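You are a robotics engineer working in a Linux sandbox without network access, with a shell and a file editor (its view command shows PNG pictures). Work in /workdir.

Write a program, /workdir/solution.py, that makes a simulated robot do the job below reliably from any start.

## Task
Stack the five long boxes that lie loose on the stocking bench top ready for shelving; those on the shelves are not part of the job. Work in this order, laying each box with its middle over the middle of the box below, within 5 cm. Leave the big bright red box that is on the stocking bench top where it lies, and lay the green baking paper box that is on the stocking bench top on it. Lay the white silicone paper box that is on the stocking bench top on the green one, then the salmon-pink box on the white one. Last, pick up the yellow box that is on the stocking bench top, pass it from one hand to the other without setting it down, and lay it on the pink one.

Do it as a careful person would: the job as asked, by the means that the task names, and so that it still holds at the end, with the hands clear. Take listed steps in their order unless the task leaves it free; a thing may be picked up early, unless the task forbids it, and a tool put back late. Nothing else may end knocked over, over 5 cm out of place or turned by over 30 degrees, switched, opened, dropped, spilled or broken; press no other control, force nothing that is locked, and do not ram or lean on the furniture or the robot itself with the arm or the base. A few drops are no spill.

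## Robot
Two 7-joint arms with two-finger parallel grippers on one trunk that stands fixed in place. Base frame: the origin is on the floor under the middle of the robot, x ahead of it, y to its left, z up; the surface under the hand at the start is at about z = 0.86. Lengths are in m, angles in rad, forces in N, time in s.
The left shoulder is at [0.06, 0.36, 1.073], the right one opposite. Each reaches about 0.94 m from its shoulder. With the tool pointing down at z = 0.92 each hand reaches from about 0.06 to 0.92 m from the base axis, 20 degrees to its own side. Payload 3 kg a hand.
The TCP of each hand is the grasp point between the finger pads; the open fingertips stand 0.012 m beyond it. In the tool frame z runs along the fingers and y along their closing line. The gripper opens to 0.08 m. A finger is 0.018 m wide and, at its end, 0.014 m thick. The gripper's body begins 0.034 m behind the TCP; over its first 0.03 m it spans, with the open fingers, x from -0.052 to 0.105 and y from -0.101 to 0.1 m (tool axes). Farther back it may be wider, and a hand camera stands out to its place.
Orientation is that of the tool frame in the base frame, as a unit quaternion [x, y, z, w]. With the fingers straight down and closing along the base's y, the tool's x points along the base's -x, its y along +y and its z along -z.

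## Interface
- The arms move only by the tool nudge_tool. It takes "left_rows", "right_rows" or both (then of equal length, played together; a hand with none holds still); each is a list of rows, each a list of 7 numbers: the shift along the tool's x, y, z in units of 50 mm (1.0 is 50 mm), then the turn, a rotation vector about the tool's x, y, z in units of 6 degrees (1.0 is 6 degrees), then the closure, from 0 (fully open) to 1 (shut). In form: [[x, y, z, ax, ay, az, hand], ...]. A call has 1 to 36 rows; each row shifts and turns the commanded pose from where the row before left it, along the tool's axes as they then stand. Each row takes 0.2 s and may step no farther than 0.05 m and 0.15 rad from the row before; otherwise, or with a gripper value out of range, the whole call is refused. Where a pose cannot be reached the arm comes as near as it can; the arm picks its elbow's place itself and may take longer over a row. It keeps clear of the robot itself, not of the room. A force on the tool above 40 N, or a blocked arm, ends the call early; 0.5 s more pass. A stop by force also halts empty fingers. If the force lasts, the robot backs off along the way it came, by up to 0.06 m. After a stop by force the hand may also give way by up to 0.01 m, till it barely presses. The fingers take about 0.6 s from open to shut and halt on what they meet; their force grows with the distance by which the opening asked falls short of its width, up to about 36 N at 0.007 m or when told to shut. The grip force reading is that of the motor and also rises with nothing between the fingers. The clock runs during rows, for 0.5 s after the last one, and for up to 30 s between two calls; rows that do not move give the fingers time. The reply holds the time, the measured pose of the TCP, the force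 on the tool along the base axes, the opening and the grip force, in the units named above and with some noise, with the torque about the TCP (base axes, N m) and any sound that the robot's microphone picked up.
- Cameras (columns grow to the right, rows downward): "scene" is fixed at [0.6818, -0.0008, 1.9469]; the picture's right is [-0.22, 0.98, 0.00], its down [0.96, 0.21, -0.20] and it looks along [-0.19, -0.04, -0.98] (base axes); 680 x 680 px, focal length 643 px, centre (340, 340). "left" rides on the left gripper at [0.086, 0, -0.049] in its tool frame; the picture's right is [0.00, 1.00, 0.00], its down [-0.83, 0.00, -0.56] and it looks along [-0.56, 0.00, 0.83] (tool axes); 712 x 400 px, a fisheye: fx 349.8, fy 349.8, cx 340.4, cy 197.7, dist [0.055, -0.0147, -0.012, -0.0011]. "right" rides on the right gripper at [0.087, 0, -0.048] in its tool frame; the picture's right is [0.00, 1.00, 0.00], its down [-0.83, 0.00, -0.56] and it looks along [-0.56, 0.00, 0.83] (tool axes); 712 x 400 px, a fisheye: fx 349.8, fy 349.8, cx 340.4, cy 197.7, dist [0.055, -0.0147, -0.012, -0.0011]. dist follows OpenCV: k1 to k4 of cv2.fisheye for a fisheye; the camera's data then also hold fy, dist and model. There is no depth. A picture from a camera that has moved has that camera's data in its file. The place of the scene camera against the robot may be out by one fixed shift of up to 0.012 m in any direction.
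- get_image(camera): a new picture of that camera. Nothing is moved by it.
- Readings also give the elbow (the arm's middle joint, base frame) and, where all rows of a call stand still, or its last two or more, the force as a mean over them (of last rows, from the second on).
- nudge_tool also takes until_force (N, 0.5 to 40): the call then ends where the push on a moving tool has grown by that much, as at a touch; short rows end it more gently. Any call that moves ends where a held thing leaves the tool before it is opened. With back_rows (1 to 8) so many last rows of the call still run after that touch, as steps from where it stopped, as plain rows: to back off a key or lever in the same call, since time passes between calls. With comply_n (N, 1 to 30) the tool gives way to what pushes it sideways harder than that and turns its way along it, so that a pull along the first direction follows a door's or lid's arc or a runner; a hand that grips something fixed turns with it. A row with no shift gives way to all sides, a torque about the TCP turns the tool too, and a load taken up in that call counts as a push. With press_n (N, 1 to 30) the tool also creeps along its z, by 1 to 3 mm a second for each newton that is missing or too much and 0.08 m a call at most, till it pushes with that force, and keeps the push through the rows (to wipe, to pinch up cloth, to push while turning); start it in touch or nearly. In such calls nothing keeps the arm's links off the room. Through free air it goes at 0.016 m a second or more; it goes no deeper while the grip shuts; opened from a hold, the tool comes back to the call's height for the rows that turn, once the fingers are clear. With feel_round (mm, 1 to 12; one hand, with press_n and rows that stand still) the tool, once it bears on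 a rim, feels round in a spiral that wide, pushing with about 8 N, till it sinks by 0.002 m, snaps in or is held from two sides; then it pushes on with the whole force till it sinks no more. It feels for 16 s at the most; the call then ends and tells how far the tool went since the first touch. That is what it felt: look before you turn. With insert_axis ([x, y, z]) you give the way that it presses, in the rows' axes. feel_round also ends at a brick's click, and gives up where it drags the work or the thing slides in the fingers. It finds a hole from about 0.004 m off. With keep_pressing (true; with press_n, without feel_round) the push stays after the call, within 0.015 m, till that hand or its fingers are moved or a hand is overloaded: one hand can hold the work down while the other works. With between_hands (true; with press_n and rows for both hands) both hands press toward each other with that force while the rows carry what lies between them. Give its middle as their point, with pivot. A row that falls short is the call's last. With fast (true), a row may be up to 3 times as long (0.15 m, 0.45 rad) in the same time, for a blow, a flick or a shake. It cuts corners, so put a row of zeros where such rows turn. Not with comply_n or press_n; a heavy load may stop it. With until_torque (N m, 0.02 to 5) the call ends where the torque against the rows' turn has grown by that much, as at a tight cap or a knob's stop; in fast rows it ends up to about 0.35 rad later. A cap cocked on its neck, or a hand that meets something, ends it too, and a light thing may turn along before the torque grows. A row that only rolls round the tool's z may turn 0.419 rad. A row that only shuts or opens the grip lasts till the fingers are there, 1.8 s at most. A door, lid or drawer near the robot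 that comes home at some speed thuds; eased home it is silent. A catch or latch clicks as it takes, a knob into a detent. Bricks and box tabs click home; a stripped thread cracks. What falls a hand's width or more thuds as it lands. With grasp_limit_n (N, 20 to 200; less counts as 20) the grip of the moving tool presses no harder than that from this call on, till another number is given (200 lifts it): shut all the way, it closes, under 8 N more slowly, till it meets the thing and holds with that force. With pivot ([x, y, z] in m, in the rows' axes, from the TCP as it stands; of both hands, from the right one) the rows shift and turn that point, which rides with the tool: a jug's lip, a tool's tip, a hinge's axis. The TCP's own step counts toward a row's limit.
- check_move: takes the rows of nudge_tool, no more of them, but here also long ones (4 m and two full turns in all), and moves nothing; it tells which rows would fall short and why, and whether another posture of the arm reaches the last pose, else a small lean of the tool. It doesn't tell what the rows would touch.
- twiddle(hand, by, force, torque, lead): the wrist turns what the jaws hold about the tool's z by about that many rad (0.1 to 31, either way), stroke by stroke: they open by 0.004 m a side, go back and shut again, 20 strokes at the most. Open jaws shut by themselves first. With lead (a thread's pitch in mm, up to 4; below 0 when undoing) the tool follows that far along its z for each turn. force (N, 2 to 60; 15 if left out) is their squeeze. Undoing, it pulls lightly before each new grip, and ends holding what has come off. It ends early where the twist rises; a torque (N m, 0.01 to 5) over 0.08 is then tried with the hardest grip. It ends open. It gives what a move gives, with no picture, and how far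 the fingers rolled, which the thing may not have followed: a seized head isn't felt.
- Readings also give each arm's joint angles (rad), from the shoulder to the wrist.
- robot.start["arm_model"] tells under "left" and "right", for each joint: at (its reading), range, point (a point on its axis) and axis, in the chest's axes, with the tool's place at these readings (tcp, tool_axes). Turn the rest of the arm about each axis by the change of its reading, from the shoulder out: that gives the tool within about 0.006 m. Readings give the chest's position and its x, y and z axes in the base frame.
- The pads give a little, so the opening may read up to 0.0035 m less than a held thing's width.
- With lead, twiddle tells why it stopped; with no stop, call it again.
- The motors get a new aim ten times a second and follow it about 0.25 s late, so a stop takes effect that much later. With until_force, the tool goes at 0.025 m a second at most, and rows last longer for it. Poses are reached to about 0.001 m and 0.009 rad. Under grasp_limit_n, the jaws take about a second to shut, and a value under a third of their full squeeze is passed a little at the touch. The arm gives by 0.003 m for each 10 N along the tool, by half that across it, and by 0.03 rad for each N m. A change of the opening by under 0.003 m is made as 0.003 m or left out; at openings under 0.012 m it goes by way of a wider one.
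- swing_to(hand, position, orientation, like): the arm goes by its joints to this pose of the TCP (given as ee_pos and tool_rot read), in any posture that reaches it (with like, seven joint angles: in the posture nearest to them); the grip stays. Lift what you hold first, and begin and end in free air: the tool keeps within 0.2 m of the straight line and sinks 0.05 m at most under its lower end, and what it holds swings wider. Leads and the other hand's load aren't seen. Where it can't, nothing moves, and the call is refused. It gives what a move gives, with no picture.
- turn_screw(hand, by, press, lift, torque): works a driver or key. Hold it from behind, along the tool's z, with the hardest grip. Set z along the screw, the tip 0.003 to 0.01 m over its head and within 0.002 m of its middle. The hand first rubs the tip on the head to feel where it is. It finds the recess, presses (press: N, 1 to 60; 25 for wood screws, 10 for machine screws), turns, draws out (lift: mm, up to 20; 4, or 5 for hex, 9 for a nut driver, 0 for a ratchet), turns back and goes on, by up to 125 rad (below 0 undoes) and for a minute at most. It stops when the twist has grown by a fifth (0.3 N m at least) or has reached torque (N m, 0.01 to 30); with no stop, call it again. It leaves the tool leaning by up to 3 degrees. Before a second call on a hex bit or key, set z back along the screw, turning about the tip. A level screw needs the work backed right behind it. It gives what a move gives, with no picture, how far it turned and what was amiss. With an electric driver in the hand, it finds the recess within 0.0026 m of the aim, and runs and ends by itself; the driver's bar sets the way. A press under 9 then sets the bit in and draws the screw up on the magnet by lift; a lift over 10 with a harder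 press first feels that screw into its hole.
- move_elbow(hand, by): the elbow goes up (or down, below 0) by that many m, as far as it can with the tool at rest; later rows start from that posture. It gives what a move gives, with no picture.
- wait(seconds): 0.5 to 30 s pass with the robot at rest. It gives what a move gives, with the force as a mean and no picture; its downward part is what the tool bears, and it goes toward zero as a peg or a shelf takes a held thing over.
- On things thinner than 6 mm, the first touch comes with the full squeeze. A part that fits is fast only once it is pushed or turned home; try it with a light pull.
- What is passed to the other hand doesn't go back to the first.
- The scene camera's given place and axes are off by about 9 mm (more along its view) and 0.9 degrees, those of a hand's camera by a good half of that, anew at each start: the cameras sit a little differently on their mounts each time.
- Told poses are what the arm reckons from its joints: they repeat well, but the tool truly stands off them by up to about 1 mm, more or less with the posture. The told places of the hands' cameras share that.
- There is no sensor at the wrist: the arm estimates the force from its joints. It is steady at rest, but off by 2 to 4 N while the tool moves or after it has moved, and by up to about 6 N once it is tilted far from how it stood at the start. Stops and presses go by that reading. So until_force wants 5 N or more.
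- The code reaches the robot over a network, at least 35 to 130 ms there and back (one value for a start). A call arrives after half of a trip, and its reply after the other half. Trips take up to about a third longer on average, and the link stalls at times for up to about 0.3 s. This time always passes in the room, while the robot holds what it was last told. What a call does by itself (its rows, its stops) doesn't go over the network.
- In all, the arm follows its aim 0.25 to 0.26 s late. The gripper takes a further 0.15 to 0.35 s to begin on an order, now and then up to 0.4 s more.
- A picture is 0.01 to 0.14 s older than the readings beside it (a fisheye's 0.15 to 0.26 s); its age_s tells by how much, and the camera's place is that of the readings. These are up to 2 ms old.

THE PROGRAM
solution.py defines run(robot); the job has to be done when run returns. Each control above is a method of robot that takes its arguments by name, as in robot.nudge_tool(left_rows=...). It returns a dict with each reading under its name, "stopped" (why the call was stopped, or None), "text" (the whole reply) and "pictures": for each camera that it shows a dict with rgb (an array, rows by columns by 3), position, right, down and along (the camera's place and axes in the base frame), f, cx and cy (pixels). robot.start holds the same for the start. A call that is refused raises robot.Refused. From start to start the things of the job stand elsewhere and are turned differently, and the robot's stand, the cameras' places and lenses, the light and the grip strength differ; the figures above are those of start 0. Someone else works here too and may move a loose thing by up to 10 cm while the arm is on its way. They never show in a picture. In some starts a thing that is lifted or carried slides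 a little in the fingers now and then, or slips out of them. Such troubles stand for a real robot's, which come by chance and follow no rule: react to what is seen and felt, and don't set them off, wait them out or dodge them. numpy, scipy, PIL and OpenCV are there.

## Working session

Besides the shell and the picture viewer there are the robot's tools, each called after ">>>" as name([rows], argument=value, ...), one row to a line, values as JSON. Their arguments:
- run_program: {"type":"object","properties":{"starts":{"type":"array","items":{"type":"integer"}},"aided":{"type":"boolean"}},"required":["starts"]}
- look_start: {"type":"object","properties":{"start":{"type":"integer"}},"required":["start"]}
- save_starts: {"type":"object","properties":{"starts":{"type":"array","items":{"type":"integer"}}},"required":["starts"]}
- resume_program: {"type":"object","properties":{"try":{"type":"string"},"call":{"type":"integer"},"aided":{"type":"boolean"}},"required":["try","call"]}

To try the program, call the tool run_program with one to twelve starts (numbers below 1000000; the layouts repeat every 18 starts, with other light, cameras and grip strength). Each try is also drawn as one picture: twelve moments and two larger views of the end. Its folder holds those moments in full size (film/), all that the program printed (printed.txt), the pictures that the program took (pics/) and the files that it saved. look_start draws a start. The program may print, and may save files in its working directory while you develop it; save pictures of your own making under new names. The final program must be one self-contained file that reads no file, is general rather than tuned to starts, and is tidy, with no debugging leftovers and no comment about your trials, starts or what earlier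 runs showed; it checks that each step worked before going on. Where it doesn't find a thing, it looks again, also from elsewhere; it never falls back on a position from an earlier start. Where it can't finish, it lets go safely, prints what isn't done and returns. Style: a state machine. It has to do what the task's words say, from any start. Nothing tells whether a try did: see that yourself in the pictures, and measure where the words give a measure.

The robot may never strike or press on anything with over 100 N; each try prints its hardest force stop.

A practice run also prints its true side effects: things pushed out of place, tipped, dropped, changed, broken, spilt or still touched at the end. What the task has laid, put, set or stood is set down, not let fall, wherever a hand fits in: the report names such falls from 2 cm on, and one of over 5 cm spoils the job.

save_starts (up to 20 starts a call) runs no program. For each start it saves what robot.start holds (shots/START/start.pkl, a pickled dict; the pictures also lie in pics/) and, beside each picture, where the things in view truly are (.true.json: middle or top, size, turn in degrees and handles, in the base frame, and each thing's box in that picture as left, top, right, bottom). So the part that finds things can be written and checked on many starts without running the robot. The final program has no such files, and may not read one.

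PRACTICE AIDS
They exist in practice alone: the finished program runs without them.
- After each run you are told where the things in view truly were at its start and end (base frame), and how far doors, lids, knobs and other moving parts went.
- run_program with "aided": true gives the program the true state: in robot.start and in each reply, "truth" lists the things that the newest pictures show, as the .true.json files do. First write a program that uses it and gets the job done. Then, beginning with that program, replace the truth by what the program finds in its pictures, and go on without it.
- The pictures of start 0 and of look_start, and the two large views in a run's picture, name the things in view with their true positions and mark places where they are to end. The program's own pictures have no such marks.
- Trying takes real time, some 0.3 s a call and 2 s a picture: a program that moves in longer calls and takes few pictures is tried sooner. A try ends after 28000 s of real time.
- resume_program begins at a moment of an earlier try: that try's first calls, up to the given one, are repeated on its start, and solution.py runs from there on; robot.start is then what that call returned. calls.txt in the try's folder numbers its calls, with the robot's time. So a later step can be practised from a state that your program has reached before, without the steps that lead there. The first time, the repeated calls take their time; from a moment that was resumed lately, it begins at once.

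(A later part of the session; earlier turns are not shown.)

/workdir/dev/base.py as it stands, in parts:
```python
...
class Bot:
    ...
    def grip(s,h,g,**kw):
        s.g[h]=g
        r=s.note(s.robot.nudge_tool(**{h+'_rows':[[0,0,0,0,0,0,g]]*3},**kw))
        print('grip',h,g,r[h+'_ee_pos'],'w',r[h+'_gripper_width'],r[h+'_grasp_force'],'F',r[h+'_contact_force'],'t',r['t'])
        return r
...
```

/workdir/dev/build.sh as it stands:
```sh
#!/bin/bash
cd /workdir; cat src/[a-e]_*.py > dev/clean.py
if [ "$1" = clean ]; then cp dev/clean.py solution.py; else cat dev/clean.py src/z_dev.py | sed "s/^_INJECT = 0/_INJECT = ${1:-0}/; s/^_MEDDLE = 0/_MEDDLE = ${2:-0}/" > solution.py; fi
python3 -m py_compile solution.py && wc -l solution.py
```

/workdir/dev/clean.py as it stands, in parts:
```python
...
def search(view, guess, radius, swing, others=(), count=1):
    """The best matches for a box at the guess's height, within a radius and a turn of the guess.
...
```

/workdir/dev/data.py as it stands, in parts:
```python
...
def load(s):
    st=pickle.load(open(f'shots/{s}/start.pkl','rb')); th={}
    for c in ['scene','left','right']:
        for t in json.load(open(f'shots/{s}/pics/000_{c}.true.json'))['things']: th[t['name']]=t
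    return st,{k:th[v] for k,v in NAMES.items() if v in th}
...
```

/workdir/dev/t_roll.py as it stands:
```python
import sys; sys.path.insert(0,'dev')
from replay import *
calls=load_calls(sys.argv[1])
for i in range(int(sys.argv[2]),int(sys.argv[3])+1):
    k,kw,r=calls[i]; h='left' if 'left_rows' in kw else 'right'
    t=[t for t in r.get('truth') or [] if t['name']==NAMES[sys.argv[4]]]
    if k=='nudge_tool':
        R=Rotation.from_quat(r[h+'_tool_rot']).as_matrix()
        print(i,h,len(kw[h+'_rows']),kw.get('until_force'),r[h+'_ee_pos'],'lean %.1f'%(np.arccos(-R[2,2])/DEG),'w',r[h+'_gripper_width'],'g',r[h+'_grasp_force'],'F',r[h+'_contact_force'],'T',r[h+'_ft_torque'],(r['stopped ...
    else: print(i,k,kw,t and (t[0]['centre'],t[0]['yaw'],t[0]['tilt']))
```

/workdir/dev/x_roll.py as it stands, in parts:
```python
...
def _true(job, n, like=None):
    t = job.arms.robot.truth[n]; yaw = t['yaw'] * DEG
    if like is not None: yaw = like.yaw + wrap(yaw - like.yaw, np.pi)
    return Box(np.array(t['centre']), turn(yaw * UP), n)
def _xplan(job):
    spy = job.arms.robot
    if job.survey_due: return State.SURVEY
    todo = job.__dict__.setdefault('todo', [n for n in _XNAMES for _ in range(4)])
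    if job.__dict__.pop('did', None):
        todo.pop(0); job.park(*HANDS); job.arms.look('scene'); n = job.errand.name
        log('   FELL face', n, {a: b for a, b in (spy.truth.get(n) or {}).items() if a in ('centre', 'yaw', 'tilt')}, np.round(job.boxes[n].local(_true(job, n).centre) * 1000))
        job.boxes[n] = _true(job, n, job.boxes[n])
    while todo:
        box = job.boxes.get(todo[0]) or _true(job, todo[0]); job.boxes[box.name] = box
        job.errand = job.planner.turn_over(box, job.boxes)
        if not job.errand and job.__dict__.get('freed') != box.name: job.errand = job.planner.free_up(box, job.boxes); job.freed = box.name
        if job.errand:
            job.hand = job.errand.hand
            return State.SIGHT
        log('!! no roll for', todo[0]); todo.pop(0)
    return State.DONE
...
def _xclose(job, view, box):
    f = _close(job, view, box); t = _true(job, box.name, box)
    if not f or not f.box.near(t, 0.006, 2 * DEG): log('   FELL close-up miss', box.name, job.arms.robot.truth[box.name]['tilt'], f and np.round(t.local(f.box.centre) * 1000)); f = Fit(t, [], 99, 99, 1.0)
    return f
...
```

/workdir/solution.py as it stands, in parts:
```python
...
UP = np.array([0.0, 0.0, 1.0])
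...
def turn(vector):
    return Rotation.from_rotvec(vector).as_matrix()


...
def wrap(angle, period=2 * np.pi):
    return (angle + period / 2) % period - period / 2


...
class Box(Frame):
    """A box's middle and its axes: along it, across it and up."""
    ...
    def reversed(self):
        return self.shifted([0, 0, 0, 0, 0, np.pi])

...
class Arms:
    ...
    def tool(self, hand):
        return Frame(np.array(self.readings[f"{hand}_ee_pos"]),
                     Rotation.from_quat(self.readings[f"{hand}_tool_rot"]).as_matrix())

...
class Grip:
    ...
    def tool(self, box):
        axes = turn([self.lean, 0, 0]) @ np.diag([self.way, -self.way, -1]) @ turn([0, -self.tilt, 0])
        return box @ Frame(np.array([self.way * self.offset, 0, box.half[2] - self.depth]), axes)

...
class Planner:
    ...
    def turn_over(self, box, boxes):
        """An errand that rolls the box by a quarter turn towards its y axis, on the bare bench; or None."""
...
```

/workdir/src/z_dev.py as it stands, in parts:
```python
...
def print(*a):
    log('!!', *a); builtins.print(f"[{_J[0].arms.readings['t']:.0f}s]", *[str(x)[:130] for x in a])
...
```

```bash
cd /workdir; sed -i "s/^_XNAMES = .*/_XNAMES = ('white', 'pink', 'yellow', 'green')/; s/t.local(f.box.centre) \* 1000)); f = Fit(t, \[\], 99, 99, 1.0)/t.local(f.box.centre) * 1000)); f = f if f and job.arms.robot.truth[box.name]['tilt'] % 90 else Fit(t, [], 99, 99, 1.0)/; s/if not f or not f.box.near(t, 0.006, 2 \* DEG)/if not f or (job.arms.robot.state == 'sight' and not f.box.near(t, 0.006, 2 * DEG))/" dev/x_roll.py
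python3 - <<'EOF'
s=open('/workdir/dev/x_roll.py').read()
s=s.replace("    return Box(np.array(t['centre']), turn(yaw * UP), n)","    if t['tilt'] % 90 and like is not None: return like\n    return Box(np.array(t['centre']), turn(yaw * UP), n)")
s=s.replace("job.errand = job.planner.turn_over(box, job.boxes)\n","job.errand = job.planner.turn_over(box, job.boxes) or job.planner.turn_over(box.reversed(), job.boxes)\n        if job.errand and abs(wrap(job.errand.grip.tool(box).yaw)) > 9: pass\n")
s=s.replace("job.errand = job.planner.turn_over(box, job.boxes) or job.planner.turn_over(box.reversed(), job.boxes)\n        if job.errand and abs(wrap(job.errand.grip.tool(box).yaw)) > 9: pass\n","job.errand = job.planner.turn_over(box, job.boxes)\n        if not job.errand: box = job.boxes[box.name] = box.reversed(); job.errand = job.planner.turn_over(box, job.boxes)\n")
open('/workdir/dev/x_roll.py','w').write(s)
EOF
dev/build.sh && cat dev/x_roll.py >> solution.py && python3 -m py_compile solution.py
```

```text
1914 solution.py
```

>>> run_program(starts=[310,312,314,316,319], aided=true)

```text
start 310: the program ran to its end; ended at 587 s after 294 calls; force stops 0; side effects: foil spare tipped; picture: runs/042_start310/film.png
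truly, at the start (base frame, m): baking paper box middle [0.506, -0.39, 0.889], turned -89.0 degrees; zip bag box middle [0.672, -0.485, 0.891], turned 98.0 degrees; silicone paper box middle [0.8, -0.183, 0.885], turned -88.0 degrees; kitchen foil box middle [0.705, 0.08, 0.888], turned -90.0 degrees; cling film box middle [0.413, 0.172, 0.885], turned -95.0 degrees
truly, at the end (base frame, m): baking paper box middle [0.479, -0.419, 0.889], turned -90.0 degrees; zip bag box middle [0.672, -0.485, 0.891], turned 98.0 degrees; silicone paper box middle [0.8, -0.183, 0.885], turned -88.0 degrees; kitchen foil box middle [0.594, -0.043, 0.887], turned -76.0 degrees; cling film box middle [0.444, 0.137, 0.885], turned -91.0 degrees; sponge middle [0.47, 0.55, 0.876]; ink pad middle [0.47, 0.4, 0.868], turned -90.0 degrees
truly, parts that move: right carton flap turns from 0 (shut) to 150 (open) degrees: 112 at the start, 112 to 112 on the way, 112 at the end; front carton flap turns from 0 (shut) to 150 (open) degrees: 128 at the start, 128 to 128.1 on the way, 128.1 at the end; back carton flap turns from 0 (shut) to 150 (open) degrees: 102 at the start, 102 to 102 on the way, 102 at the end; left carton flap turns from 0 (shut) to 150 (open) degrees: 108 at the start, 108 to 108 on the way, 108 at the end; clear key slides from 0 (shut) to 4 (open) mm: -0 at the start, -0 to -0 on the way, -0 at the end; top bench drawer slides from 0 (shut) to 400 (open) mm: 0 at the start, 0 to 0 on the way, 0 at the end
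[587s] The five boxes are stacked.

start 312: the program ran to its end; ended at 659 s after 349 calls; force stops 0; side effects: none; picture: runs/042_start312/film.png
truly, at the start (base frame, m): baking paper box middle [0.437, -0.3, 0.889], turned 86.0 degrees; zip bag box middle [0.643, -0.29, 0.891], turned -90.0 degrees; silicone paper box middle [0.81, -0.329, 0.885], turned -105.0 degrees; kitchen foil box middle [0.755, 0.08, 0.888], turned -90.0 degrees; cling film box middle [0.531, 0.171, 0.885], turned -73.0 degrees; front carton flap middle [0.894, 0.055, 1.007], turned to 128.0 degrees (shut 0.0, open 150.0)
truly, at the end (base frame, m): baking paper box middle [0.495, -0.519, 0.889], turned 90.0 degrees; zip bag box middle [0.643, -0.29, 0.891], turned -90.0 degrees; silicone paper box middle [0.745, -0.541, 0.885], turned -90.0 degrees; kitchen foil box middle [0.755, 0.08, 0.888], turned -90.0 degrees; cling film box middle [0.515, 0.118, 0.885], turned -75.0 degrees; sponge middle [0.52, 0.55, 0.876]; ink pad middle [0.52, 0.4, 0.868], turned -90.0 degrees
truly, parts that move: front carton flap turns from 0 (shut) to 150 (open) degrees: 128 at the start, 128 to 128 on the way, 128 at the end; right carton flap turns from 0 (shut) to 150 (open) degrees: 112 at the start, 112 to 112 on the way, 112 at the end; left carton flap turns from 0 (shut) to 150 (open) degrees: 108 at the start, 108 to 108 on the way, 108 at the end; clear key slides from 0 (shut) to 4 (open) mm: -0 at the start, -0 to -0 on the way, -0 at the end; top bench drawer slides from 0 (shut) to 400 (open) mm: 0 at the start, 0 to 0 on the way, 0 at the end; middle bench drawer slides from 0 (shut) to 400 (open) mm: 0 at the start, 0 to 0 on the way, 0 at the end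; kitchen scale tare button slides from 0 (shut) to 2 (open) mm: -0 at the start, -0 to -0 on the way, -0 at the end; print key slides from 0 (shut) to 4 (open) mm: -0 at the start, -0 to -0 on the way, -0 at the end
[204s] Setback in grasp: the yellow box sat badly in the fingers
[278s] Setback in roll: the left hand did not get there: stopped in row 6 (left hand): the held thing left the tool; the commanded pose i
[572s] Setback in roll: the left hand did not get there: stopped in row 6 (left hand): the held thing left the tool; the commanded pose i
[659s] The five boxes are stacked.

start 314: the program ran to its end; ended at 872 s after 447 calls; force stops 0; side effects: foil spare was dropped, not set down; picture: runs/042_start314/film.png
truly, at the start (base frame, m): baking paper box middle [0.454, -0.048, 0.889], turned -96.0 degrees; zip bag box middle [0.659, -0.098, 0.891], turned -109.0 degrees; silicone paper box middle [0.824, -0.125, 0.885], turned 102.0 degrees; kitchen foil box middle [0.755, 0.28, 0.888], turned -90.0 degrees; cling film box middle [0.477, 0.332, 0.885], turned -69.0 degrees; delivery note middle [0.71, 0.47, 0.86], turned -94.0 degrees; ink pad middle [0.52, 0.6, 0.868], turned -90.0 degrees; front carton flap middle [0.894, 0.255, 1.007], turned to 128.0 degrees (shut 0.0, open 150.0); rubber stamp middle [0.83, 0.465, 0.899], turned -82.0 degrees
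truly, at the end (base frame, m): 
truly, parts that move: front carton flap turns from 0 (shut) to 150 (open) degrees: 128 at the start, 128 to 128.1 on the way, 128.1 at the end; right carton flap turns from 0 (shut) to 150 (open) degrees: 112 at the start, 112 to 112 on the way, 112 at the end; left carton flap turns from 0 (shut) to 150 (open) degrees: 108 at the start, 108 to 108 on the way, 108 at the end; clear key slides from 0 (shut) to 4 (open) mm: -0 at the start, -0 to -0 on the way, -0 at the end; station power switch turns from -12 (shut) to 12 (open) degrees: 12 at the start, 12 to 12 on the way, 12 at the end; print key slides from 0 (shut) to 4 (open) mm: -0 at the start, -0 to -0 on the way, -0 at the end; back carton flap turns from 0 (shut) to 150 (open) degrees: 102 at the start, 102 to 102 on the way, 102 at the end; top bench drawer slides from 0 (shut) to 400 (open) mm: 0 at the start, 0 to 0 on the way, 0 at the end
[230s] Setback in roll: the left hand did not get there: stopped in row 6 (left hand): the held thing left the tool; the commanded pose i
[474s] Setback in roll: the left hand did not get there: stopped in row 5 (left hand): the held thing left the tool; the commanded pose i
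[689s] Setback in roll: the right hand did not get there: stopped in row 6 (right hand): the held thing left the tool; the commanded pose
[816s] Setback in grasp: the green box sat badly in the fingers
[872s] The five boxes are stacked.

start 316: the program ran to its end; ended at 786 s after 418 calls; force stops 0; side effects: none; picture: runs/042_start316/film.png
truly, at the start (base frame, m): baking paper box middle [0.469, -0.142, 0.889], turned -102.0 degrees; zip bag box middle [0.603, -0.129, 0.891], turned -91.0 degrees; silicone paper box middle [0.782, -0.199, 0.885], turned 77.0 degrees; kitchen foil box middle [0.755, 0.23, 0.888], turned -90.0 degrees; cling film box middle [0.518, 0.291, 0.885], turned 45.0 degrees; front carton flap middle [0.894, 0.205, 1.007], turned to 128.0 degrees (shut 0.0, open 150.0); delivery note middle [0.71, 0.42, 0.86], turned -94.0 degrees; rubber stamp middle [0.83, 0.415, 0.899], turned -82.0 degrees; handle bag roll middle [0.979, 0.207, 0.935], turned -90.0 degrees; ink pad middle [0.52, 0.55, 0.868], turned -90.0 degrees; handle bag roll middle [0.952, 0.207, 0.89], turned -90.0 degrees
truly, at the end (base frame, m): baking paper box middle [0.478, -0.379, 0.889], turned -90.0 degrees; zip bag box middle [0.599, -0.129, 0.891], turned -93.0 degrees; silicone paper box middle [0.767, -0.362, 0.885], turned 75.0 degrees; kitchen foil box middle [0.741, 0.162, 0.887], turned -45.0 degrees; cling film box middle [0.496, 0.322, 0.885], turned 90.0 degrees; ink pad middle [0.52, 0.55, 0.868], turned -90.0 degrees; sponge middle [0.52, 0.7, 0.876]
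truly, parts that move: front carton flap turns from 0 (shut) to 150 (open) degrees: 128 at the start, 127.4 to 128.1 on the way, 127.4 at the end; right carton flap turns from 0 (shut) to 150 (open) degrees: 112 at the start, 112 to 112 on the way, 112 at the end; clear key slides from 0 (shut) to 4 (open) mm: -0 at the start, -0 to -0 on the way, -0 at the end; print key slides from 0 (shut) to 4 (open) mm: -0 at the start, -0 to -0 on the way, -0 at the end; kitchen scale tare button slides from 0 (shut) to 2 (open) mm: -0 at the start, -0 to -0 on the way, -0 at the end; station power switch turns from -12 (shut) to 12 (open) degrees: 12 at the start, 12 to 12 on the way, 12 at the end; left carton flap turns from 0 (shut) to 150 (open) degrees: 108 at the start, 108 to 108 on the way, 108 at the end; back carton flap turns from 0 (shut) to 150 (open) degrees: 102 at the start, 102 to 102 on the way, 102 at the end
[80s] Setback in grasp: the white box sat badly in the fingers
[186s] Setback in grasp: the white box sat badly in the fingers
[254s] Setback in roll: the right hand did not get there: stopped in row 4 (right hand): the held thing left the tool; the commanded pose
[422s] Setback in grasp: the pink box sat badly in the fingers
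[705s] Setback in grasp: the yellow box sat badly in the fingers
[786s] The five boxes are stacked.

start 319: the program ran to its end; ended at 980 s after 526 calls; force stops 0; side effects: none; picture: runs/042_start319/film.png
truly, at the start (base frame, m): baking paper box middle [0.51, -0.288, 0.889], turned -71.0 degrees; zip bag box middle [0.643, -0.14, 0.891], turned -90.0 degrees; silicone paper box middle [0.802, -0.197, 0.885], turned -117.0 degrees; kitchen foil box middle [0.755, 0.23, 0.888], turned -90.0 degrees; cling film box middle [0.59, 0.307, 0.885], turned -76.0 degrees; front carton flap middle [0.894, 0.205, 1.007], turned to 128.0 degrees (shut 0.0, open 150.0); delivery note middle [0.71, 0.42, 0.86], turned -94.0 degrees
truly, at the end (base frame, m): baking paper box middle [0.499, -0.38, 0.889], turned -90.0 degrees; zip bag box middle [0.643, -0.14, 0.891], turned -90.0 degrees; silicone paper box middle [0.762, -0.401, 0.885], turned -90.0 degrees; kitchen foil box middle [0.479, 0.098, 0.887], turned -90.0 degrees; cling film box middle [0.598, 0.298, 0.885], turned -90.0 degrees; ink pad middle [0.52, 0.55, 0.868], turned -90.0 degrees; sponge middle [0.52, 0.7, 0.876]
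truly, parts that move: front carton flap turns from 0 (shut) to 150 (open) degrees: 128 at the start, 128 to 128 on the way, 128 at the end; right carton flap turns from 0 (shut) to 150 (open) degrees: 112 at the start, 112 to 112 on the way, 112 at the end; left carton flap turns from 0 (shut) to 150 (open) degrees: 108 at the start, 108 to 108 on the way, 108 at the end; clear key slides from 0 (shut) to 4 (open) mm: -0 at the start, -0 to -0 on the way, -0 at the end; back carton flap turns from 0 (shut) to 150 (open) degrees: 102 at the start, 102 to 102 on the way, 102 at the end; print key slides from 0 (shut) to 4 (open) mm: -0 at the start, -0 to -0 on the way, -0 at the end; station power switch turns from -12 (shut) to 12 (open) degrees: 12 at the start, 12 to 12 on the way, 12 at the end; kitchen scale tare button slides from 0 (shut) to 2 (open) mm: -0 at the start, -0 to -0 on the way, -0 at the end
[452s] Setback in grasp: the yellow box sat badly in the fingers
[512s] Setback in grasp: the yellow box sat badly in the fingers
[572s] Setback in grasp: the yellow box sat badly in the fingers
[631s] Setback in grasp: the yellow box sat badly in the fingers
[980s] The five boxes are stacked.
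```

```bash
cd /workdir; for s in 310 312 314 316 319; do echo == $s; grep -E "FELL|!!|stop call" runs/042_start$s/log.txt | grep -v "as was asked" | sed "s/   FELL //; s/{'centre': \[[^]]*\], 'yaw': [-0-9.]*, //; s/Setback in //; s/the .* hand did not get there: //; s/stopped in row//; s/; the commanded.*//" | cut -c1-70 | uniq | tr '\n' ';' | sed 's/  */ /g'; echo; done
```

```text
== 310
!! no roll for white;face pink 'tilt': 90} [ 1. 4. -0.];face pink 'tilt': 90} [ 0. -57. -0.];face pink 'tilt': 180} [ 0. -3. -0.];face pink 'tilt': 90} [ 1. -7. -0.];face yellow 'tilt': 90} [-2. -5. 0.];face yellow 'tilt': 180} [-1. -4. 0.];face yellow 'tilt': 90} [-2. -3. 0.];close-up miss yellow 90 None;face yellow 'tilt': 0} [-3. -4. 0.];face green 'tilt': 90} [ 0. -1. 0.];face green 'tilt': 153} [ -1. -15. 10.];face green 'tilt': 90} [ 0. -3. 0.];face green 'tilt': 0} [-1. -1. 0.];!! The five boxes are stacked.;
== 312
face white 'tilt': 90} [-1. -2. 0.];face white 'tilt': 180} [ 1. -6. 0.];face white 'tilt': 90} [ 1. -5. 0.];close-up miss white 90 None;face white 'tilt': 0} [-1. -5. 0.];!! no roll for pink;!! grasp: the yellow box sat badly in the fingers;face yellow 'tilt': 90} [ 1. -5. 0.];close-up miss yellow 90 None; stop call 150 6 (left hand): the held thing left the tool;!! roll: 6 (left hand): the held thing left the tool;close-up miss yellow 90 None;face yellow 'tilt': 162} [ 0. -7. 6.];face yellow 'tilt': 90} [-1. -3. 0.];face yellow 'tilt': 0} [ 1. -5. 0.];face green 'tilt': 90} [-0. -3. 0.];face green 'tilt': 180} [ 3. -2. 0.]; stop call 301 6 (left hand): the held thing left the tool;!! roll: 6 (left hand): the held thing left the tool;face green 'tilt': 90} [-6. -8. 0.];face green 'tilt': 0} [-1. -5. 0.];!! The five boxes are stacked.;
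== 314
face white 'tilt': 90} [-1. -3. 0.];face white 'tilt': 180} [-0. -6. 0.];face white 'tilt': 90} [-1. -0. 0.];close-up miss white 90 None;face white 'tilt': 0} [1. 1. 0.]; stop call 111 6 (left hand): the held thing left the tool;!! roll: 6 (left hand): the held thing left the tool;face pink 'tilt': 90} [-0. -1. 1.];face pink 'tilt': 157} [ 0. -13. 9.];close-up miss pink 157 [-1. -7. 0.];face pink 'tilt': 90} [-0. -4. -0.];face pink 'tilt': 0} [ 0. -2. -0.];face yellow 'tilt': 90} [-2. -3. 0.];close-up miss yellow 90 None; stop call 241 5 (left hand): the held thing left the tool;!! roll: 5 (left hand): the held thing left the tool;close-up miss yellow 90 None;face yellow 'tilt': 90} [ 0. -57. 0.];close-up miss yellow 90 None;face yellow 'tilt': 180} [ 1. -4. 0.];face yellow 'tilt': 90} [ 0. -4. 0.];face green 'tilt': 90} [ 4. -3. 0.]; stop call 353 6 (right hand): the held thing left the tool;!! roll: 6 (right hand): the held thing left the tool;face green 'tilt': 153} [ 4. -15. 10.];close-up miss green 153 [ 4. -5. 0.];face green 'tilt': 90} [ 4. -2. 0.];!! grasp: the green box sat badly in the fingers;face green 'tilt': 153} [ -3. -16. 10.];!! The five boxes are stacked.;
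== 316
face white 'tilt': 90} [ 3. -2. 0.];close-up miss white 90 None;!! grasp: the white box sat badly in the fingers;close-up miss white 90 None;face white 'tilt': 160} [-0. -6. 7.];!! grasp: the white box sat badly in the fingers;face white 'tilt': 90} [ 1. -2. 0.]; stop call 139 4 (right hand): the held thing left the tool;!! roll: 4 (right hand): the held thing left the tool;face white 'tilt': 0} [-0. -7. 0.];face pink 'tilt': 90} [-0. -4. -0.];face pink 'tilt': 180} [ 1. -3. -0.];!! grasp: the pink box sat badly in the fingers;face pink 'tilt': 90} [-1. -2. -0.];face pink 'tilt': 0} [-1. 2. -0.];face yellow 'tilt': 90} [ 1. -2. 0.];close-up miss yellow 90 None;face yellow 'tilt': 152} [ 1. -14. 9.];close-up miss yellow 152 [ 1. -10. 0.];face yellow 'tilt': 90} [1. 4. 0.];!! grasp: the yellow box sat badly in the fingers;face yellow 'tilt': 180} [-2. -4. 0.];!! no roll for green;!! The five boxes are stacked.;
== 319
face white 'tilt': 90} [-2. -8. 0.];face white 'tilt': 180} [-2. -7. 0.];face white 'tilt': 90} [-1. -3. 0.];close-up miss white 90 None;face white 'tilt': 0} [-1. -2. 0.];face pink 'tilt': 90} [-0. -1. -0.];face pink 'tilt': 180} [-1. 1. -0.];face pink 'tilt': 90} [-2. -1. -0.];face pink 'tilt': 0} [-2. 1. -0.];face yellow 'tilt': 90} [ 5. -1. 0.];close-up miss yellow 90 None;!! grasp: the yellow box sat badly in the fingers;close-up miss yellow 90 None;!! grasp: the yellow box sat badly in the fingers;close-up miss yellow 90 None;!! grasp: the yellow box sat badly in the fingers;close-up miss yellow 90 None;!! grasp: the yellow box sat badly in the fingers;close-up miss yellow 90 None;face yellow 'tilt': 150} [-1. -6. 9.];close-up miss yellow 150 [-1. 9. 0.];face yellow 'tilt': 90} [ 3. -1. 0.];face yellow 'tilt': 0} [ 2. -2. 0.];face green 'tilt': 90}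 [ 1. -2. 0.];face green 'tilt': 180} [ 1. -1. 0.];face green 'tilt': 90} [ 0. -1. 0.];face green 'tilt': 0} [ 0. -1. 0.];!! The five boxes are stacked.;
```

```bash
cd /workdir; python3 dev/t_roll.py 42:314 106 113 pink | cut -c1-215; python3 dev/t_roll.py 42:314 350 354 green | cut -c1-215; python3 dev/t_roll.py 42:312 147 151 yellow | cut -c1-215;  python3 dev/t_roll.py 42:316 136 140 white | cut -c1-215
```

```text
106 left 13 9 [0.7564, 0.2978, 0.8979] lean 0.2 w 0.08 g 0.0 F [-1.1, -0.6, 0.6] T [0.16, -0.01, 0.12]  ([0.755, 0.28, 0.888], -90.0, 0)
107 left 2 None [0.7559, 0.298, 0.8973] lean 0.2 w 0.0538 g 18.1 F [-1.7, -1.8, 0.2] T [0.24, 0.05, 0.07]  ([0.756, 0.28, 0.888], -90.0, 0)
108 left 6 None [0.7559, 0.2986, 0.9274] lean nan w 0.0538 g 17.7 F [-0.5, 0.6, -3.3] T [0.07, 0.01, -0.11]  ([0.756, 0.281, 0.918], -90.0, 0)
109 get_image {'camera': 'scene'} ([0.756, 0.281, 0.918], -90.0, 0)
110 get_image {'camera': 'left'} ([0.756, 0.281, 0.918], -90.0, 0)
111 left 30 None [0.6884, 0.2871, 0.9736] lean 0.2 w 0.0333 g 0.1 F [-1.0, -0.4, -1.9] T [0.12, 0.01, -0.07] stopped in row 6 (left hand): the held t ([0.706, 0.275, 0.888], -99.0, 0)
112 left 2 None [0.6885, 0.2871, 0.974] lean 0.2 w 0.0798 g 0.0 F [-0.3, 0.3, -1.0] T [0.11, 0.09, -0.09]  ([0.706, 0.275, 0.888], -99.0, 0)
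113 left 6 None [0.6885, 0.2872, 1.0239] lean 0.4 w 0.0798 g 0.1 F [0.2, -0.3, 0.0] T [-0.02, 0.18, -0.16]  ([0.706, 0.275, 0.888], -99.0, 0)
350 right 6 None [0.486, -0.0367, 0.9278] lean 0.1 w 0.0566 g 17.2 F [-1.6, -1.4, -1.8] T [0.18, -0.28, 0.07]  ([0.486, -0.036, 0.919], -90.0, 90)
351 get_image {'camera': 'scene'} ([0.486, -0.036, 0.919], -90.0, 90)
352 get_image {'camera': 'right'} ([0.486, -0.036, 0.919], -90.0, 90)
353 right 8 None [0.5393, -0.0379, 0.9711] lean 0.2 w 0.043 g 0.0 F [-0.9, -0.3, 1.5] T [-0.11, -0.15, 0.09] stopped in row 6 (right hand): the held  ([0.535, -0.037, 0.889], -91.0, 90)
354 right 2 None [0.5396, -0.0383, 0.9709] lean nan w 0.0795 g 0.0 F [-0.9, -0.7, 1.0] T [-0.06, -0.01, -0.03]  ([0.535, -0.037, 0.889], -91.0, 90)
147 get_image {'camera': 'left'} ([0.535, 0.138, 0.915], -75.0, 90)
148 left 5 None [0.491, 0.1272, 0.931] lean 0.3 w 0.049 g 18.1 F [0.5, -0.9, -0.7] T [0.22, 0.13, 0.04]  ([0.491, 0.127, 0.925], -75.0, 90)
149 get_image {'camera': 'left'} ([0.491, 0.127, 0.925], -75.0, 90)
150 left 11 None [0.502, 0.13, 0.9255] lean 17.3 w 0.0313 g 0.1 F [1.0, 0.1, 1.6] T [0.11, 0.01, -0.09] stopped in row 6 (left hand): the held t ([0.482, 0.124, 0.885], -74.0, 90)
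151 left 2 None [0.5022, 0.13, 0.926] lean 17.4 w 0.08 g 0.0 F [0.9, 0.1, 1.3] T [0.11, 0.05, -0.09]  ([0.482, 0.124, 0.885], -74.0, 90)
136 right 6 None [0.7611, -0.3596, 0.9213] lean 0.2 w 0.049 g 17.6 F [1.3, 0.1, -2.6] T [-0.16, 0.23, -0.37]  ([0.761, -0.359, 0.915], 75.0, 90)
137 get_image {'camera': 'scene'} ([0.761, -0.359, 0.915], 75.0, 90)
138 get_image {'camera': 'right'} ([0.761, -0.359, 0.915], 75.0, 90)
139 right 5 None [0.8067, -0.3723, 0.9316] lean 0.4 w 0.0428 g 0.0 F [0.9, 0.8, -0.2] T [-0.22, 0.28, -0.03] stopped in row 4 (right hand): the held  ([0.771, -0.36, 0.885], 75.0, 90)
140 right 2 None [0.8064, -0.3724, 0.9314] lean 0.4 w 0.0799 g 0.1 F [0.4, 0.4, -0.5] T [-0.16, 0.23, -0.03]  ([0.771, -0.36, 0.885], 75.0, 90)/workdir/dev/t_roll.py:9: RuntimeWarning: invalid value encountered in arccos
  print(i,h,len(kw[h+'_rows']),kw.get('until_force'),r[h+'_ee_pos'],'lean %.1f'%(np.arccos(-R[2,2])/DEG),'w',r[h+'_gripper_width'],'g',r[h+'_grasp_force'],'F',r[h+'_contact_force'],'T',r[h+'_ft_torque'],(r['stopped'] or '')[:40],t and (t[0]['centre'],t[0]['yaw'],t[0]['tilt']))
/workdir/dev/t_roll.py:9: RuntimeWarning: invalid value encountered in arccos
  print(i,h,len(kw[h+'_rows']),kw.get('until_force'),r[h+'_ee_pos'],'lean %.1f'%(np.arccos(-R[2,2])/DEG),'w',r[h+'_gripper_width'],'g',r[h+'_grasp_force'],'F',r[h+'_contact_force'],'T',r[h+'_ft_torque'],(r['stopped'] or '')[:40],t and (t[0]['centre'],t[0]['yaw'],t[0]['tilt']))
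```

```bash
cd /workdir; python3 dev/t_roll.py 42:314 114 225 pink 2>/dev/null | grep -E "lean 3[0-9]|tilt" | sed 's/ T \[[^]]*\]//; s/stopped in row//; s/(left hand): the force//' | cut -c1-170; grep -n -i -E "thud|sound|heard" runs/042_start314/printed.txt runs/042_start314/calls.txt | head; python3 - <<'EOF'
import pickle
for s in (314,319):
    c=pickle.load(open(f'/workdir/runs/042_start{s}/calls.pkl','rb'))
    print(s,[(i,[l[:80] for l in r['text'].split('\n') if 'thud' in l or 'sound' in l]) for i,(k,kw,r) in enumerate(c) if 'thud' in r['text'] or 'sound' in r['text']])
EOF
ls runs/042_start314
```

```text
131 left 11 None [0.7251, 0.2634, 0.9261] lean 33.6 w 0.0538 g 18.0 F [0.6, 2.6, -2.2]  ([0.73, 0.263, 0.919], -120.0, 34)
132 left 18 6 [0.7246, 0.2629, 0.905] lean 33.9 w 0.0538 g 17.1 F [-1.6, 1.3, -3.4]  11  ([0.73, 0.263, 0.898], -120.0, 34)
133 left 2 None [0.7249, 0.2629, 0.9059] lean 34.0 w 0.0674 g 0.6 F [-0.4, 0.6, 2.1]  ([0.735, 0.26, 0.897], -120.0, 26)
134 left 9 9 [0.7039, 0.2751, 0.913] lean 34.1 w 0.0674 g 0.9 F [0.9, 0.1, 3.8]  ([0.722, 0.267, 0.899], -120.0, 48)
135 left 2 None [0.7033, 0.2754, 0.9117] lean 34.1 w 0.08 g 0.1 F [-0.5, 1.7, 0.5]  ([0.711, 0.273, 0.896], -120.0, 66)
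136 left 10 9 [0.6815, 0.2882, 0.9347] lean 34.1 w 0.08 g 0.1 F [0.1, 1.5, -0.4]  ([0.701, 0.279, 0.888], -120.0, 90)
153 left 11 None [0.7253, 0.265, 0.9254] lean 34.0 w 0.0538 g 17.9 F [-0.9, 1.8, -2.0]  ([0.73, 0.263, 0.918], -120.0, 124)
154 left 18 6 [0.7251, 0.2651, 0.9051] lean 33.9 w 0.0538 g 17.8 F [0.7, 2.3, -2.5]  11  ([0.73, 0.263, 0.898], -120.0, 124)
155 left 2 None [0.7258, 0.2649, 0.9057] lean 34.0 w 0.0672 g 1.5 F [2.0, 1.7, 1.6]  ([0.735, 0.26, 0.897], -120.0, 116)
156 left 9 9 [0.7042, 0.2766, 0.9127] lean 34.2 w 0.0672 g 1.0 F [-1.0, 0.0, 2.1]  ([0.721, 0.268, 0.899], -120.0, 139)
157 left 2 None [0.7045, 0.2771, 0.9116] lean 34.2 w 0.08 g 0.0 F [-0.6, 2.2, -0.9]  ([0.711, 0.274, 0.896], -120.0, 157)
158 left 10 9 [0.6818, 0.2899, 0.9348] lean 34.2 w 0.08 g 0.0 F [1.7, 1.8, 0.4]  []
175 left 11 None [0.7247, 0.2632, 0.9252] lean 34.0 w 0.0538 g 17.9 F [0.1, 1.4, -1.8]  ([0.73, 0.262, 0.918], -120.0, 146)
176 left 18 6 [0.7253, 0.2629, 0.905] lean 34.0 w 0.0538 g 17.8 F [0.0, -0.3, -1.1]  11  ([0.73, 0.262, 0.898], -120.0, 146)
177 left 2 None [0.7254, 0.2628, 0.9055] lean 34.0 w 0.0672 g 1.0 F [1.0, -0.4, 1.7]  ([0.735, 0.259, 0.897], -120.0, 154)
178 left 9 9 [0.7039, 0.2751, 0.9126] lean 34.2 w 0.0672 g 0.6 F [-0.8, 0.8, 3.3]  ([0.721, 0.267, 0.899], -120.0, 131)
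179 left 2 None [0.7037, 0.2753, 0.9113] lean 34.2 w 0.08 g 0.1 F [-0.9, 1.4, -1.2]  ([0.711, 0.273, 0.896], -120.0, 113)
180 left 10 9 [0.6816, 0.2883, 0.9346] lean 34.2 w 0.08 g 0.0 F [0.4, 0.7, 0.3]  ([0.703, 0.278, 0.887], -120.0, 90)
197 left 11 None [0.7244, 0.2631, 0.926] lean 34.2 w 0.0538 g 18.0 F [0.0, 2.3, -3.3]  ([0.73, 0.263, 0.919], -120.0, 56)
198 left 18 6 [0.7246, 0.2628, 0.9054] lean 34.2 w 0.0538 g 18.1 F [0.1, 2.4, -2.7]  11  ([0.73, 0.263, 0.898], -120.0, 56)
199 left 2 None [0.7248, 0.2627, 0.9064] lean 34.3 w 0.0674 g 1.2 F [0.8, 0.4, 2.2]  ([0.735, 0.26, 0.897], -120.0, 64)
200 left 9 9 [0.7034, 0.2754, 0.913] lean 34.4 w 0.0672 g 0.7 F [0.2, 0.4, 1.9]  ([0.721, 0.268, 0.899], -120.0, 41)
201 left 2 None [0.7034, 0.2755, 0.9118] lean 34.4 w 0.08 g 0.0 F [0.0, 1.4, -1.5]  ([0.711, 0.274, 0.896], -120.0, 23)
202 left 10 9 [0.6814, 0.2879, 0.9349] lean 34.4 w 0.08 g 0.1 F [0.3, 1.9, -1.0]  ([0.702, 0.279, 0.887], -120.0, 0)
219 left 11 None [0.491, 0.3439, 0.9196] lean 33.8 w 0.049 g 18.4 F [-0.9, -1.4, -3.3]  ([0.702, 0.279, 0.887], -120.0, 0)
220 left 18 6 [0.4925, 0.3436, 0.8987] lean 33.7 w 0.049 g 17.9 F [-0.2, -0.9, -0.5]  11  ([0.702, 0.279, 0.887], -120.0, 0)
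221 left 2 None [0.492, 0.3436, 0.899] lean 33.7 w 0.0621 g 0.3 F [-1.3, -0.8, 0.6]  ([0.702, 0.279, 0.887], -120.0, 0)
222 left 9 9 [0.516, 0.3437, 0.9069] lean 34.1 w 0.0626 g 1.2 F [-2.5, -0.6, 5.1]  ([0.702, 0.279, 0.887], -120.0, 0)
223 left 2 None [0.5163, 0.3436, 0.9066] lean 34.1 w 0.08 g 0.1 F [-0.7, -1.5, -0.4]  ([0.702, 0.279, 0.887], -120.0, 0)
224 left 10 9 [0.542, 0.3439, 0.9279] lean 34.1 w 0.08 g 0.0 F [-1.4, -1.1, 0.1]  ([0.702, 0.279, 0.887], -120.0, 0)
314 []
319 []
calls.pkl
calls.txt
film
film.png
log.txt
pics
printed.txt
solution.py
```

```bash
cd /workdir; python3 - <<'EOF' 2>/dev/null
import pickle,glob,re,numpy as np
rows=[]
for d in sorted(glob.glob('runs/0[1-4]*')):
    try: c=pickle.load(open(d+'/calls.pkl','rb'))
    except Exception: continue
    held=None
    for i,(k,kw,r) in enumerate(c):
        if 'state' in r and r['state']['held']: held=r['state']['held']
        if 'left the tool' in (r.get('stopped') or ''):
            h='left' if 'left_rows' in kw else 'right'
            rows.append((held and held[2],d[5:],i,round(r[h+'_ee_pos'][2]-0.897,3),r[h+'_gripper_width'],re.search(r'row \d+',r['stopped']).group()[4:]))
for n in ('pink','green','white','yellow',None):
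    print(n,' '.join(f"{r[1].replace('_start',':')}@{r[2]}:{r[3]*100:.0f}cm/r{r[5]}" for r in rows if r[0]==n))
EOF
grep -h -B0 "Setback" runs/038_start4*/printed.txt | cut -c1-140 | sort | uniq -c
```

```text
pink 029:73@109:9cm/r6 029:81@312:4cm/r5 031:210@57:14cm/r18 031:230@58:9cm/r6 032:258@77:20cm/r7 032:258@110:21cm/r20 033:272@100:21cm/r33 034:303@133:17cm/r11 037:318@57:19cm/r16 037:318@81:10cm/r4 042:314@111:8cm/r6
green 028:58@15:10cm/r9 028:58@32:4cm/r4 028:58@49:8cm/r6 028:58@63:10cm/r5 028:58@77:10cm/r6 029:72@32:4cm/r4 029:73@33:7cm/r7 029:81@15:10cm/r6 029:86@15:10cm/r7 030:204@15:10cm/r7 031:229@15:8cm/r8 031:229@32:5cm/r4 032:258@18:9cm/r7 033:275@15:8cm/r9 033:281@18:10cm/r9 033:281@44:10cm/r11 034:303@35:10cm/r7 034:303@49:11cm/r7 034:306@32:10cm/r7 042:312@301:4cm/r6 042:314@353:7cm/r6
white 028:54@15:6cm/r10 029:81@62:15cm/r8 030:209@37:9cm/r5 031:229@67:13cm/r10 032:254@36:15cm/r8 034:301@36:9cm/r4 034:303@84:15cm/r20 034:303@98:14cm/r6 037:312@54:12cm/r9 037:314@36:12cm/r5 037:316@39:9cm/r4 042:316@139:4cm/r4
yellow 028:45@79:6cm/r6 028:45@93:6cm/r5 028:45@120:23cm/r23 028:45@198:19cm/r20 028:45@259:19cm/r9 028:45@286:15cm/r7 028:45@300:20cm/r13 028:45@314:10cm/r5 028:61@112:19cm/r4 028:61@126:24cm/r8 028:62@80:6cm/r9 028:67@92:4cm/r4 029:72@129:4cm/r8 029:72@216:16cm/r7 029:73@158:21cm/r15 029:81@164:6cm/r6 029:81@178:6cm/r5 029:81@194:24cm/r11 029:81@272:10cm/r4 029:86@125:20cm/r16 030:204@93:4cm/r4 030:208@81:6cm/r13 030:209@107:10cm/r11 031:211@79:6cm/r7 031:230@134:16cm/r9 031:230@148:18cm/r8 031:232@79:8cm/r9 031:232@93:9cm/r4 032:257@92:13cm/r11 032:261@92:24cm/r29 032:261@123:15cm/r9 032:261@147:4cm/r9 033:284@204:20cm/r10 034:301@106:20cm/r18 034:303@182:20cm/r14 034:305@92:16cm/r27 037:313@96:6cm/r22 037:315@92:18cm/r8 042:312@150:3cm/r6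 042:314@241:4cm/r5
None 012:11@18:8cm/r7 012:14@104:7cm/r12 012:15@15:8cm/r4 012:15@259:11cm/r6 012:15@332:4cm/r8 014:14@36:15cm/r10 014:14@94:4cm/r5 014:15@110:14cm/r16 014:15@127:17cm/r4 015:24@188:7cm/r12 027:29@58:11cm/r4 027:29@72:12cm/r4 027:29@121:19cm/r28 027:31@92:18cm/r19 027:31@109:25cm/r10 027:32@100:6cm/r8 027:32@127:20cm/r15 027:32@141:26cm/r15 027:32@164:18cm/r8 027:37@119:12cm/r8 027:37@133:11cm/r6
      7 --
      1 Setback in aim: the left hand did not get there: stopped in row 13 (left hand): the held thing left the tool; the commanded pose is now the 
      1 Setback in aim: the left hand did not get there: stopped in row 6 (left hand): the held thing left the tool; the commanded pose is now the m
      1 Setback in aim: the right hand did not get there: stopped in row 11 (right hand): the held thing left the tool; the commanded pose is now th
      1 Setback in aim: the right hand did not get there: stopped in row 13 (right hand): the held thing left the tool; the commanded pose is now th
      1 Setback in aim: the right hand did not get there: stopped in row 7 (right hand): the held thing left the tool; the commanded pose is now the
      1 Setback in grasp: the green box sat badly in the fingers
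      3 Setback in grasp: the pink box sat badly in the fingers
      1 Setback in grasp: the white box sat badly in the fingers
      1 Setback in grasp: the yellow box sat badly in the fingers
      1 Setback in lay: the left hand did not get there: stopped in row 10 (left hand): the held thing left the tool; the commanded pose is now the 
      1 Setback in lay: the right hand did not get there: stopped in row 5 (right hand): the held thing left the tool; the commanded pose is now the
      1 Setback in pass: the left hand did not get there: stopped in row 6 (left hand): the held thing left the tool; the commanded pose is now the 
```

```bash
cd /workdir; printf 'def run(robot):\n    robot.wait(seconds=1)\n' > solution.py
```

```text
(no output)
```

>>> resume_program(try="042_start314", call=113)

```text
start 314: the program ran to its end; ended at 236 s after 1 calls; force stops 0; side effects: foil spare was dropped, not set down; picture: runs/043_start314/film.png
truly, at the start (base frame, m): baking paper box middle [0.454, -0.048, 0.889], turned -96.0 degrees; zip bag box middle [0.659, -0.098, 0.891], turned -109.0 degrees; silicone paper box middle [0.824, -0.125, 0.885], turned 102.0 degrees; kitchen foil box middle [0.755, 0.28, 0.888], turned -90.0 degrees; cling film box middle [0.477, 0.332, 0.885], turned -69.0 degrees; delivery note middle [0.71, 0.47, 0.86], turned -94.0 degrees; ink pad middle [0.52, 0.6, 0.868], turned -90.0 degrees; front carton flap middle [0.894, 0.255, 1.007], turned to 128.0 degrees (shut 0.0, open 150.0); rubber stamp middle [0.83, 0.465, 0.899], turned -82.0 degrees
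truly, at the end (base frame, m): baking paper box middle [0.454, -0.048, 0.889], turned -96.0 degrees; zip bag box middle [0.659, -0.098, 0.891], turned -109.0 degrees; silicone paper box middle [0.76, -0.339, 0.885], turned -120.0 degrees; kitchen foil box middle [0.706, 0.275, 0.888], turned -99.0 degrees; cling film box middle [0.477, 0.332, 0.885], turned -69.0 degrees; front carton flap middle [0.894, 0.255, 1.007], turned to 128.0 degrees (shut 0.0, open 150.0); delivery note middle [0.712, 0.47, 0.86], turned -94.0 degrees; rubber stamp middle [0.83, 0.465, 0.899], turned -82.0 degrees; handle bag roll middle [0.952, 0.257, 0.89], turned -90.0 degrees; handle bag roll middle [0.979, 0.257, 0.935], turned -90.0 degrees; open carton middle [1.005, 0.255, 0.916], turned -90.0 degrees; left carton flap middle [1.005, 0.426, 1.011], turned to 108.0 degrees (shut 0.0, open 150.0); handle bag roll middle [1.031, 0.255, 0.935], turned -90.0 degrees; clear key middle [0.893, 0.554, 0.901], slid to -0.0 (shut 0.0, open 0.004); right carton flap middle [1.005, 0.081, 1.01], turned to 112.0 degrees (shut 0.0, open 150.0); handle bag roll middle [1.058, 0.253, 0.89], turned -90.0 degrees
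truly, parts that move: front carton flap turns from 0 (shut) to 150 (open) degrees: 128 at the start, 128 to 128 on the way, 128 at the end; right carton flap turns from 0 (shut) to 150 (open) degrees: 112 at the start, 112 to 112 on the way, 112 at the end; left carton flap turns from 0 (shut) to 150 (open) degrees: 108 at the start, 108 to 108 on the way, 108 at the end; clear key slides from 0 (shut) to 4 (open) mm: -0 at the start, -0 to -0 on the way, -0 at the end; station power switch turns from -12 (shut) to 12 (open) degrees: 12 at the start, 12 to 12 on the way, 12 at the end
```

>>> resume_program(try="042_start314", call=203)

```text
start 314: the program ran to its end; ended at 405 s after 1 calls; force stops 0; side effects: foil spare was dropped, not set down; picture: runs/044_start314/film.png
truly, at the start (base frame, m): baking paper box middle [0.454, -0.048, 0.889], turned -96.0 degrees; zip bag box middle [0.659, -0.098, 0.891], turned -109.0 degrees; silicone paper box middle [0.824, -0.125, 0.885], turned 102.0 degrees; kitchen foil box middle [0.755, 0.28, 0.888], turned -90.0 degrees; cling film box middle [0.477, 0.332, 0.885], turned -69.0 degrees; delivery note middle [0.71, 0.47, 0.86], turned -94.0 degrees; ink pad middle [0.52, 0.6, 0.868], turned -90.0 degrees; front carton flap middle [0.894, 0.255, 1.007], turned to 128.0 degrees (shut 0.0, open 150.0); rubber stamp middle [0.83, 0.465, 0.899], turned -82.0 degrees
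truly, at the end (base frame, m): baking paper box middle [0.454, -0.048, 0.889], turned -96.0 degrees; zip bag box middle [0.659, -0.098, 0.891], turned -109.0 degrees; silicone paper box middle [0.76, -0.339, 0.885], turned -120.0 degrees; kitchen foil box middle [0.704, 0.278, 0.887], turned -120.0 degrees; cling film box middle [0.477, 0.332, 0.885], turned -69.0 degrees; front carton flap middle [0.894, 0.255, 1.007], turned to 128.1 degrees (shut 0.0, open 150.0); delivery note middle [0.709, 0.471, 0.86], turned -94.0 degrees; rubber stamp middle [0.83, 0.465, 0.899], turned -82.0 degrees; handle bag roll middle [0.952, 0.257, 0.89], turned -90.0 degrees; handle bag roll middle [0.979, 0.257, 0.935], turned -90.0 degrees; open carton middle [1.005, 0.255, 0.916], turned -90.0 degrees; clear key middle [0.893, 0.554, 0.901], slid to -0.0 (shut 0.0, open 0.004); handle bag roll middle [1.031, 0.255, 0.935], turned -90.0 degrees; right carton flap middle [1.005, 0.081, 1.01], turned to 112.0 degrees (shut 0.0, open 150.0); ink pad middle [0.52, 0.6, 0.868], turned -90.0 degrees; top bench drawer middle [0.631, 0.552, 0.728], slid to 0.0 (shut 0.0, open 0.4)
truly, parts that move: front carton flap turns from 0 (shut) to 150 (open) degrees: 128 at the start, 128 to 128.1 on the way, 128.1 at the end; clear key slides from 0 (shut) to 4 (open) mm: -0 at the start, -0 to -0 on the way, -0 at the end; right carton flap turns from 0 (shut) to 150 (open) degrees: 112 at the start, 112 to 112 on the way, 112 at the end; back carton flap turns from 0 (shut) to 150 (open) degrees: 102 at the start, 102 to 102 on the way, 102 at the end; print key slides from 0 (shut) to 4 (open) mm: -0 at the start, -0 to -0 on the way, -0 at the end; station power switch turns from -12 (shut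) to 12 (open) degrees: 12 at the start, 12 to 12 on the way, 12 at the end; kitchen scale tare button slides from 0 (shut) to 2 (open) mm: -0 at the start, -0 to -0 on the way, -0 at the end; top bench drawer slides from 0 (shut) to 400 (open) mm: 0 at the start, 0 to 0 on the way, 0 at the end
```

```bash
cd /workdir; cp dev/solution_v2.py solution.py
```

```text
(no output)
```

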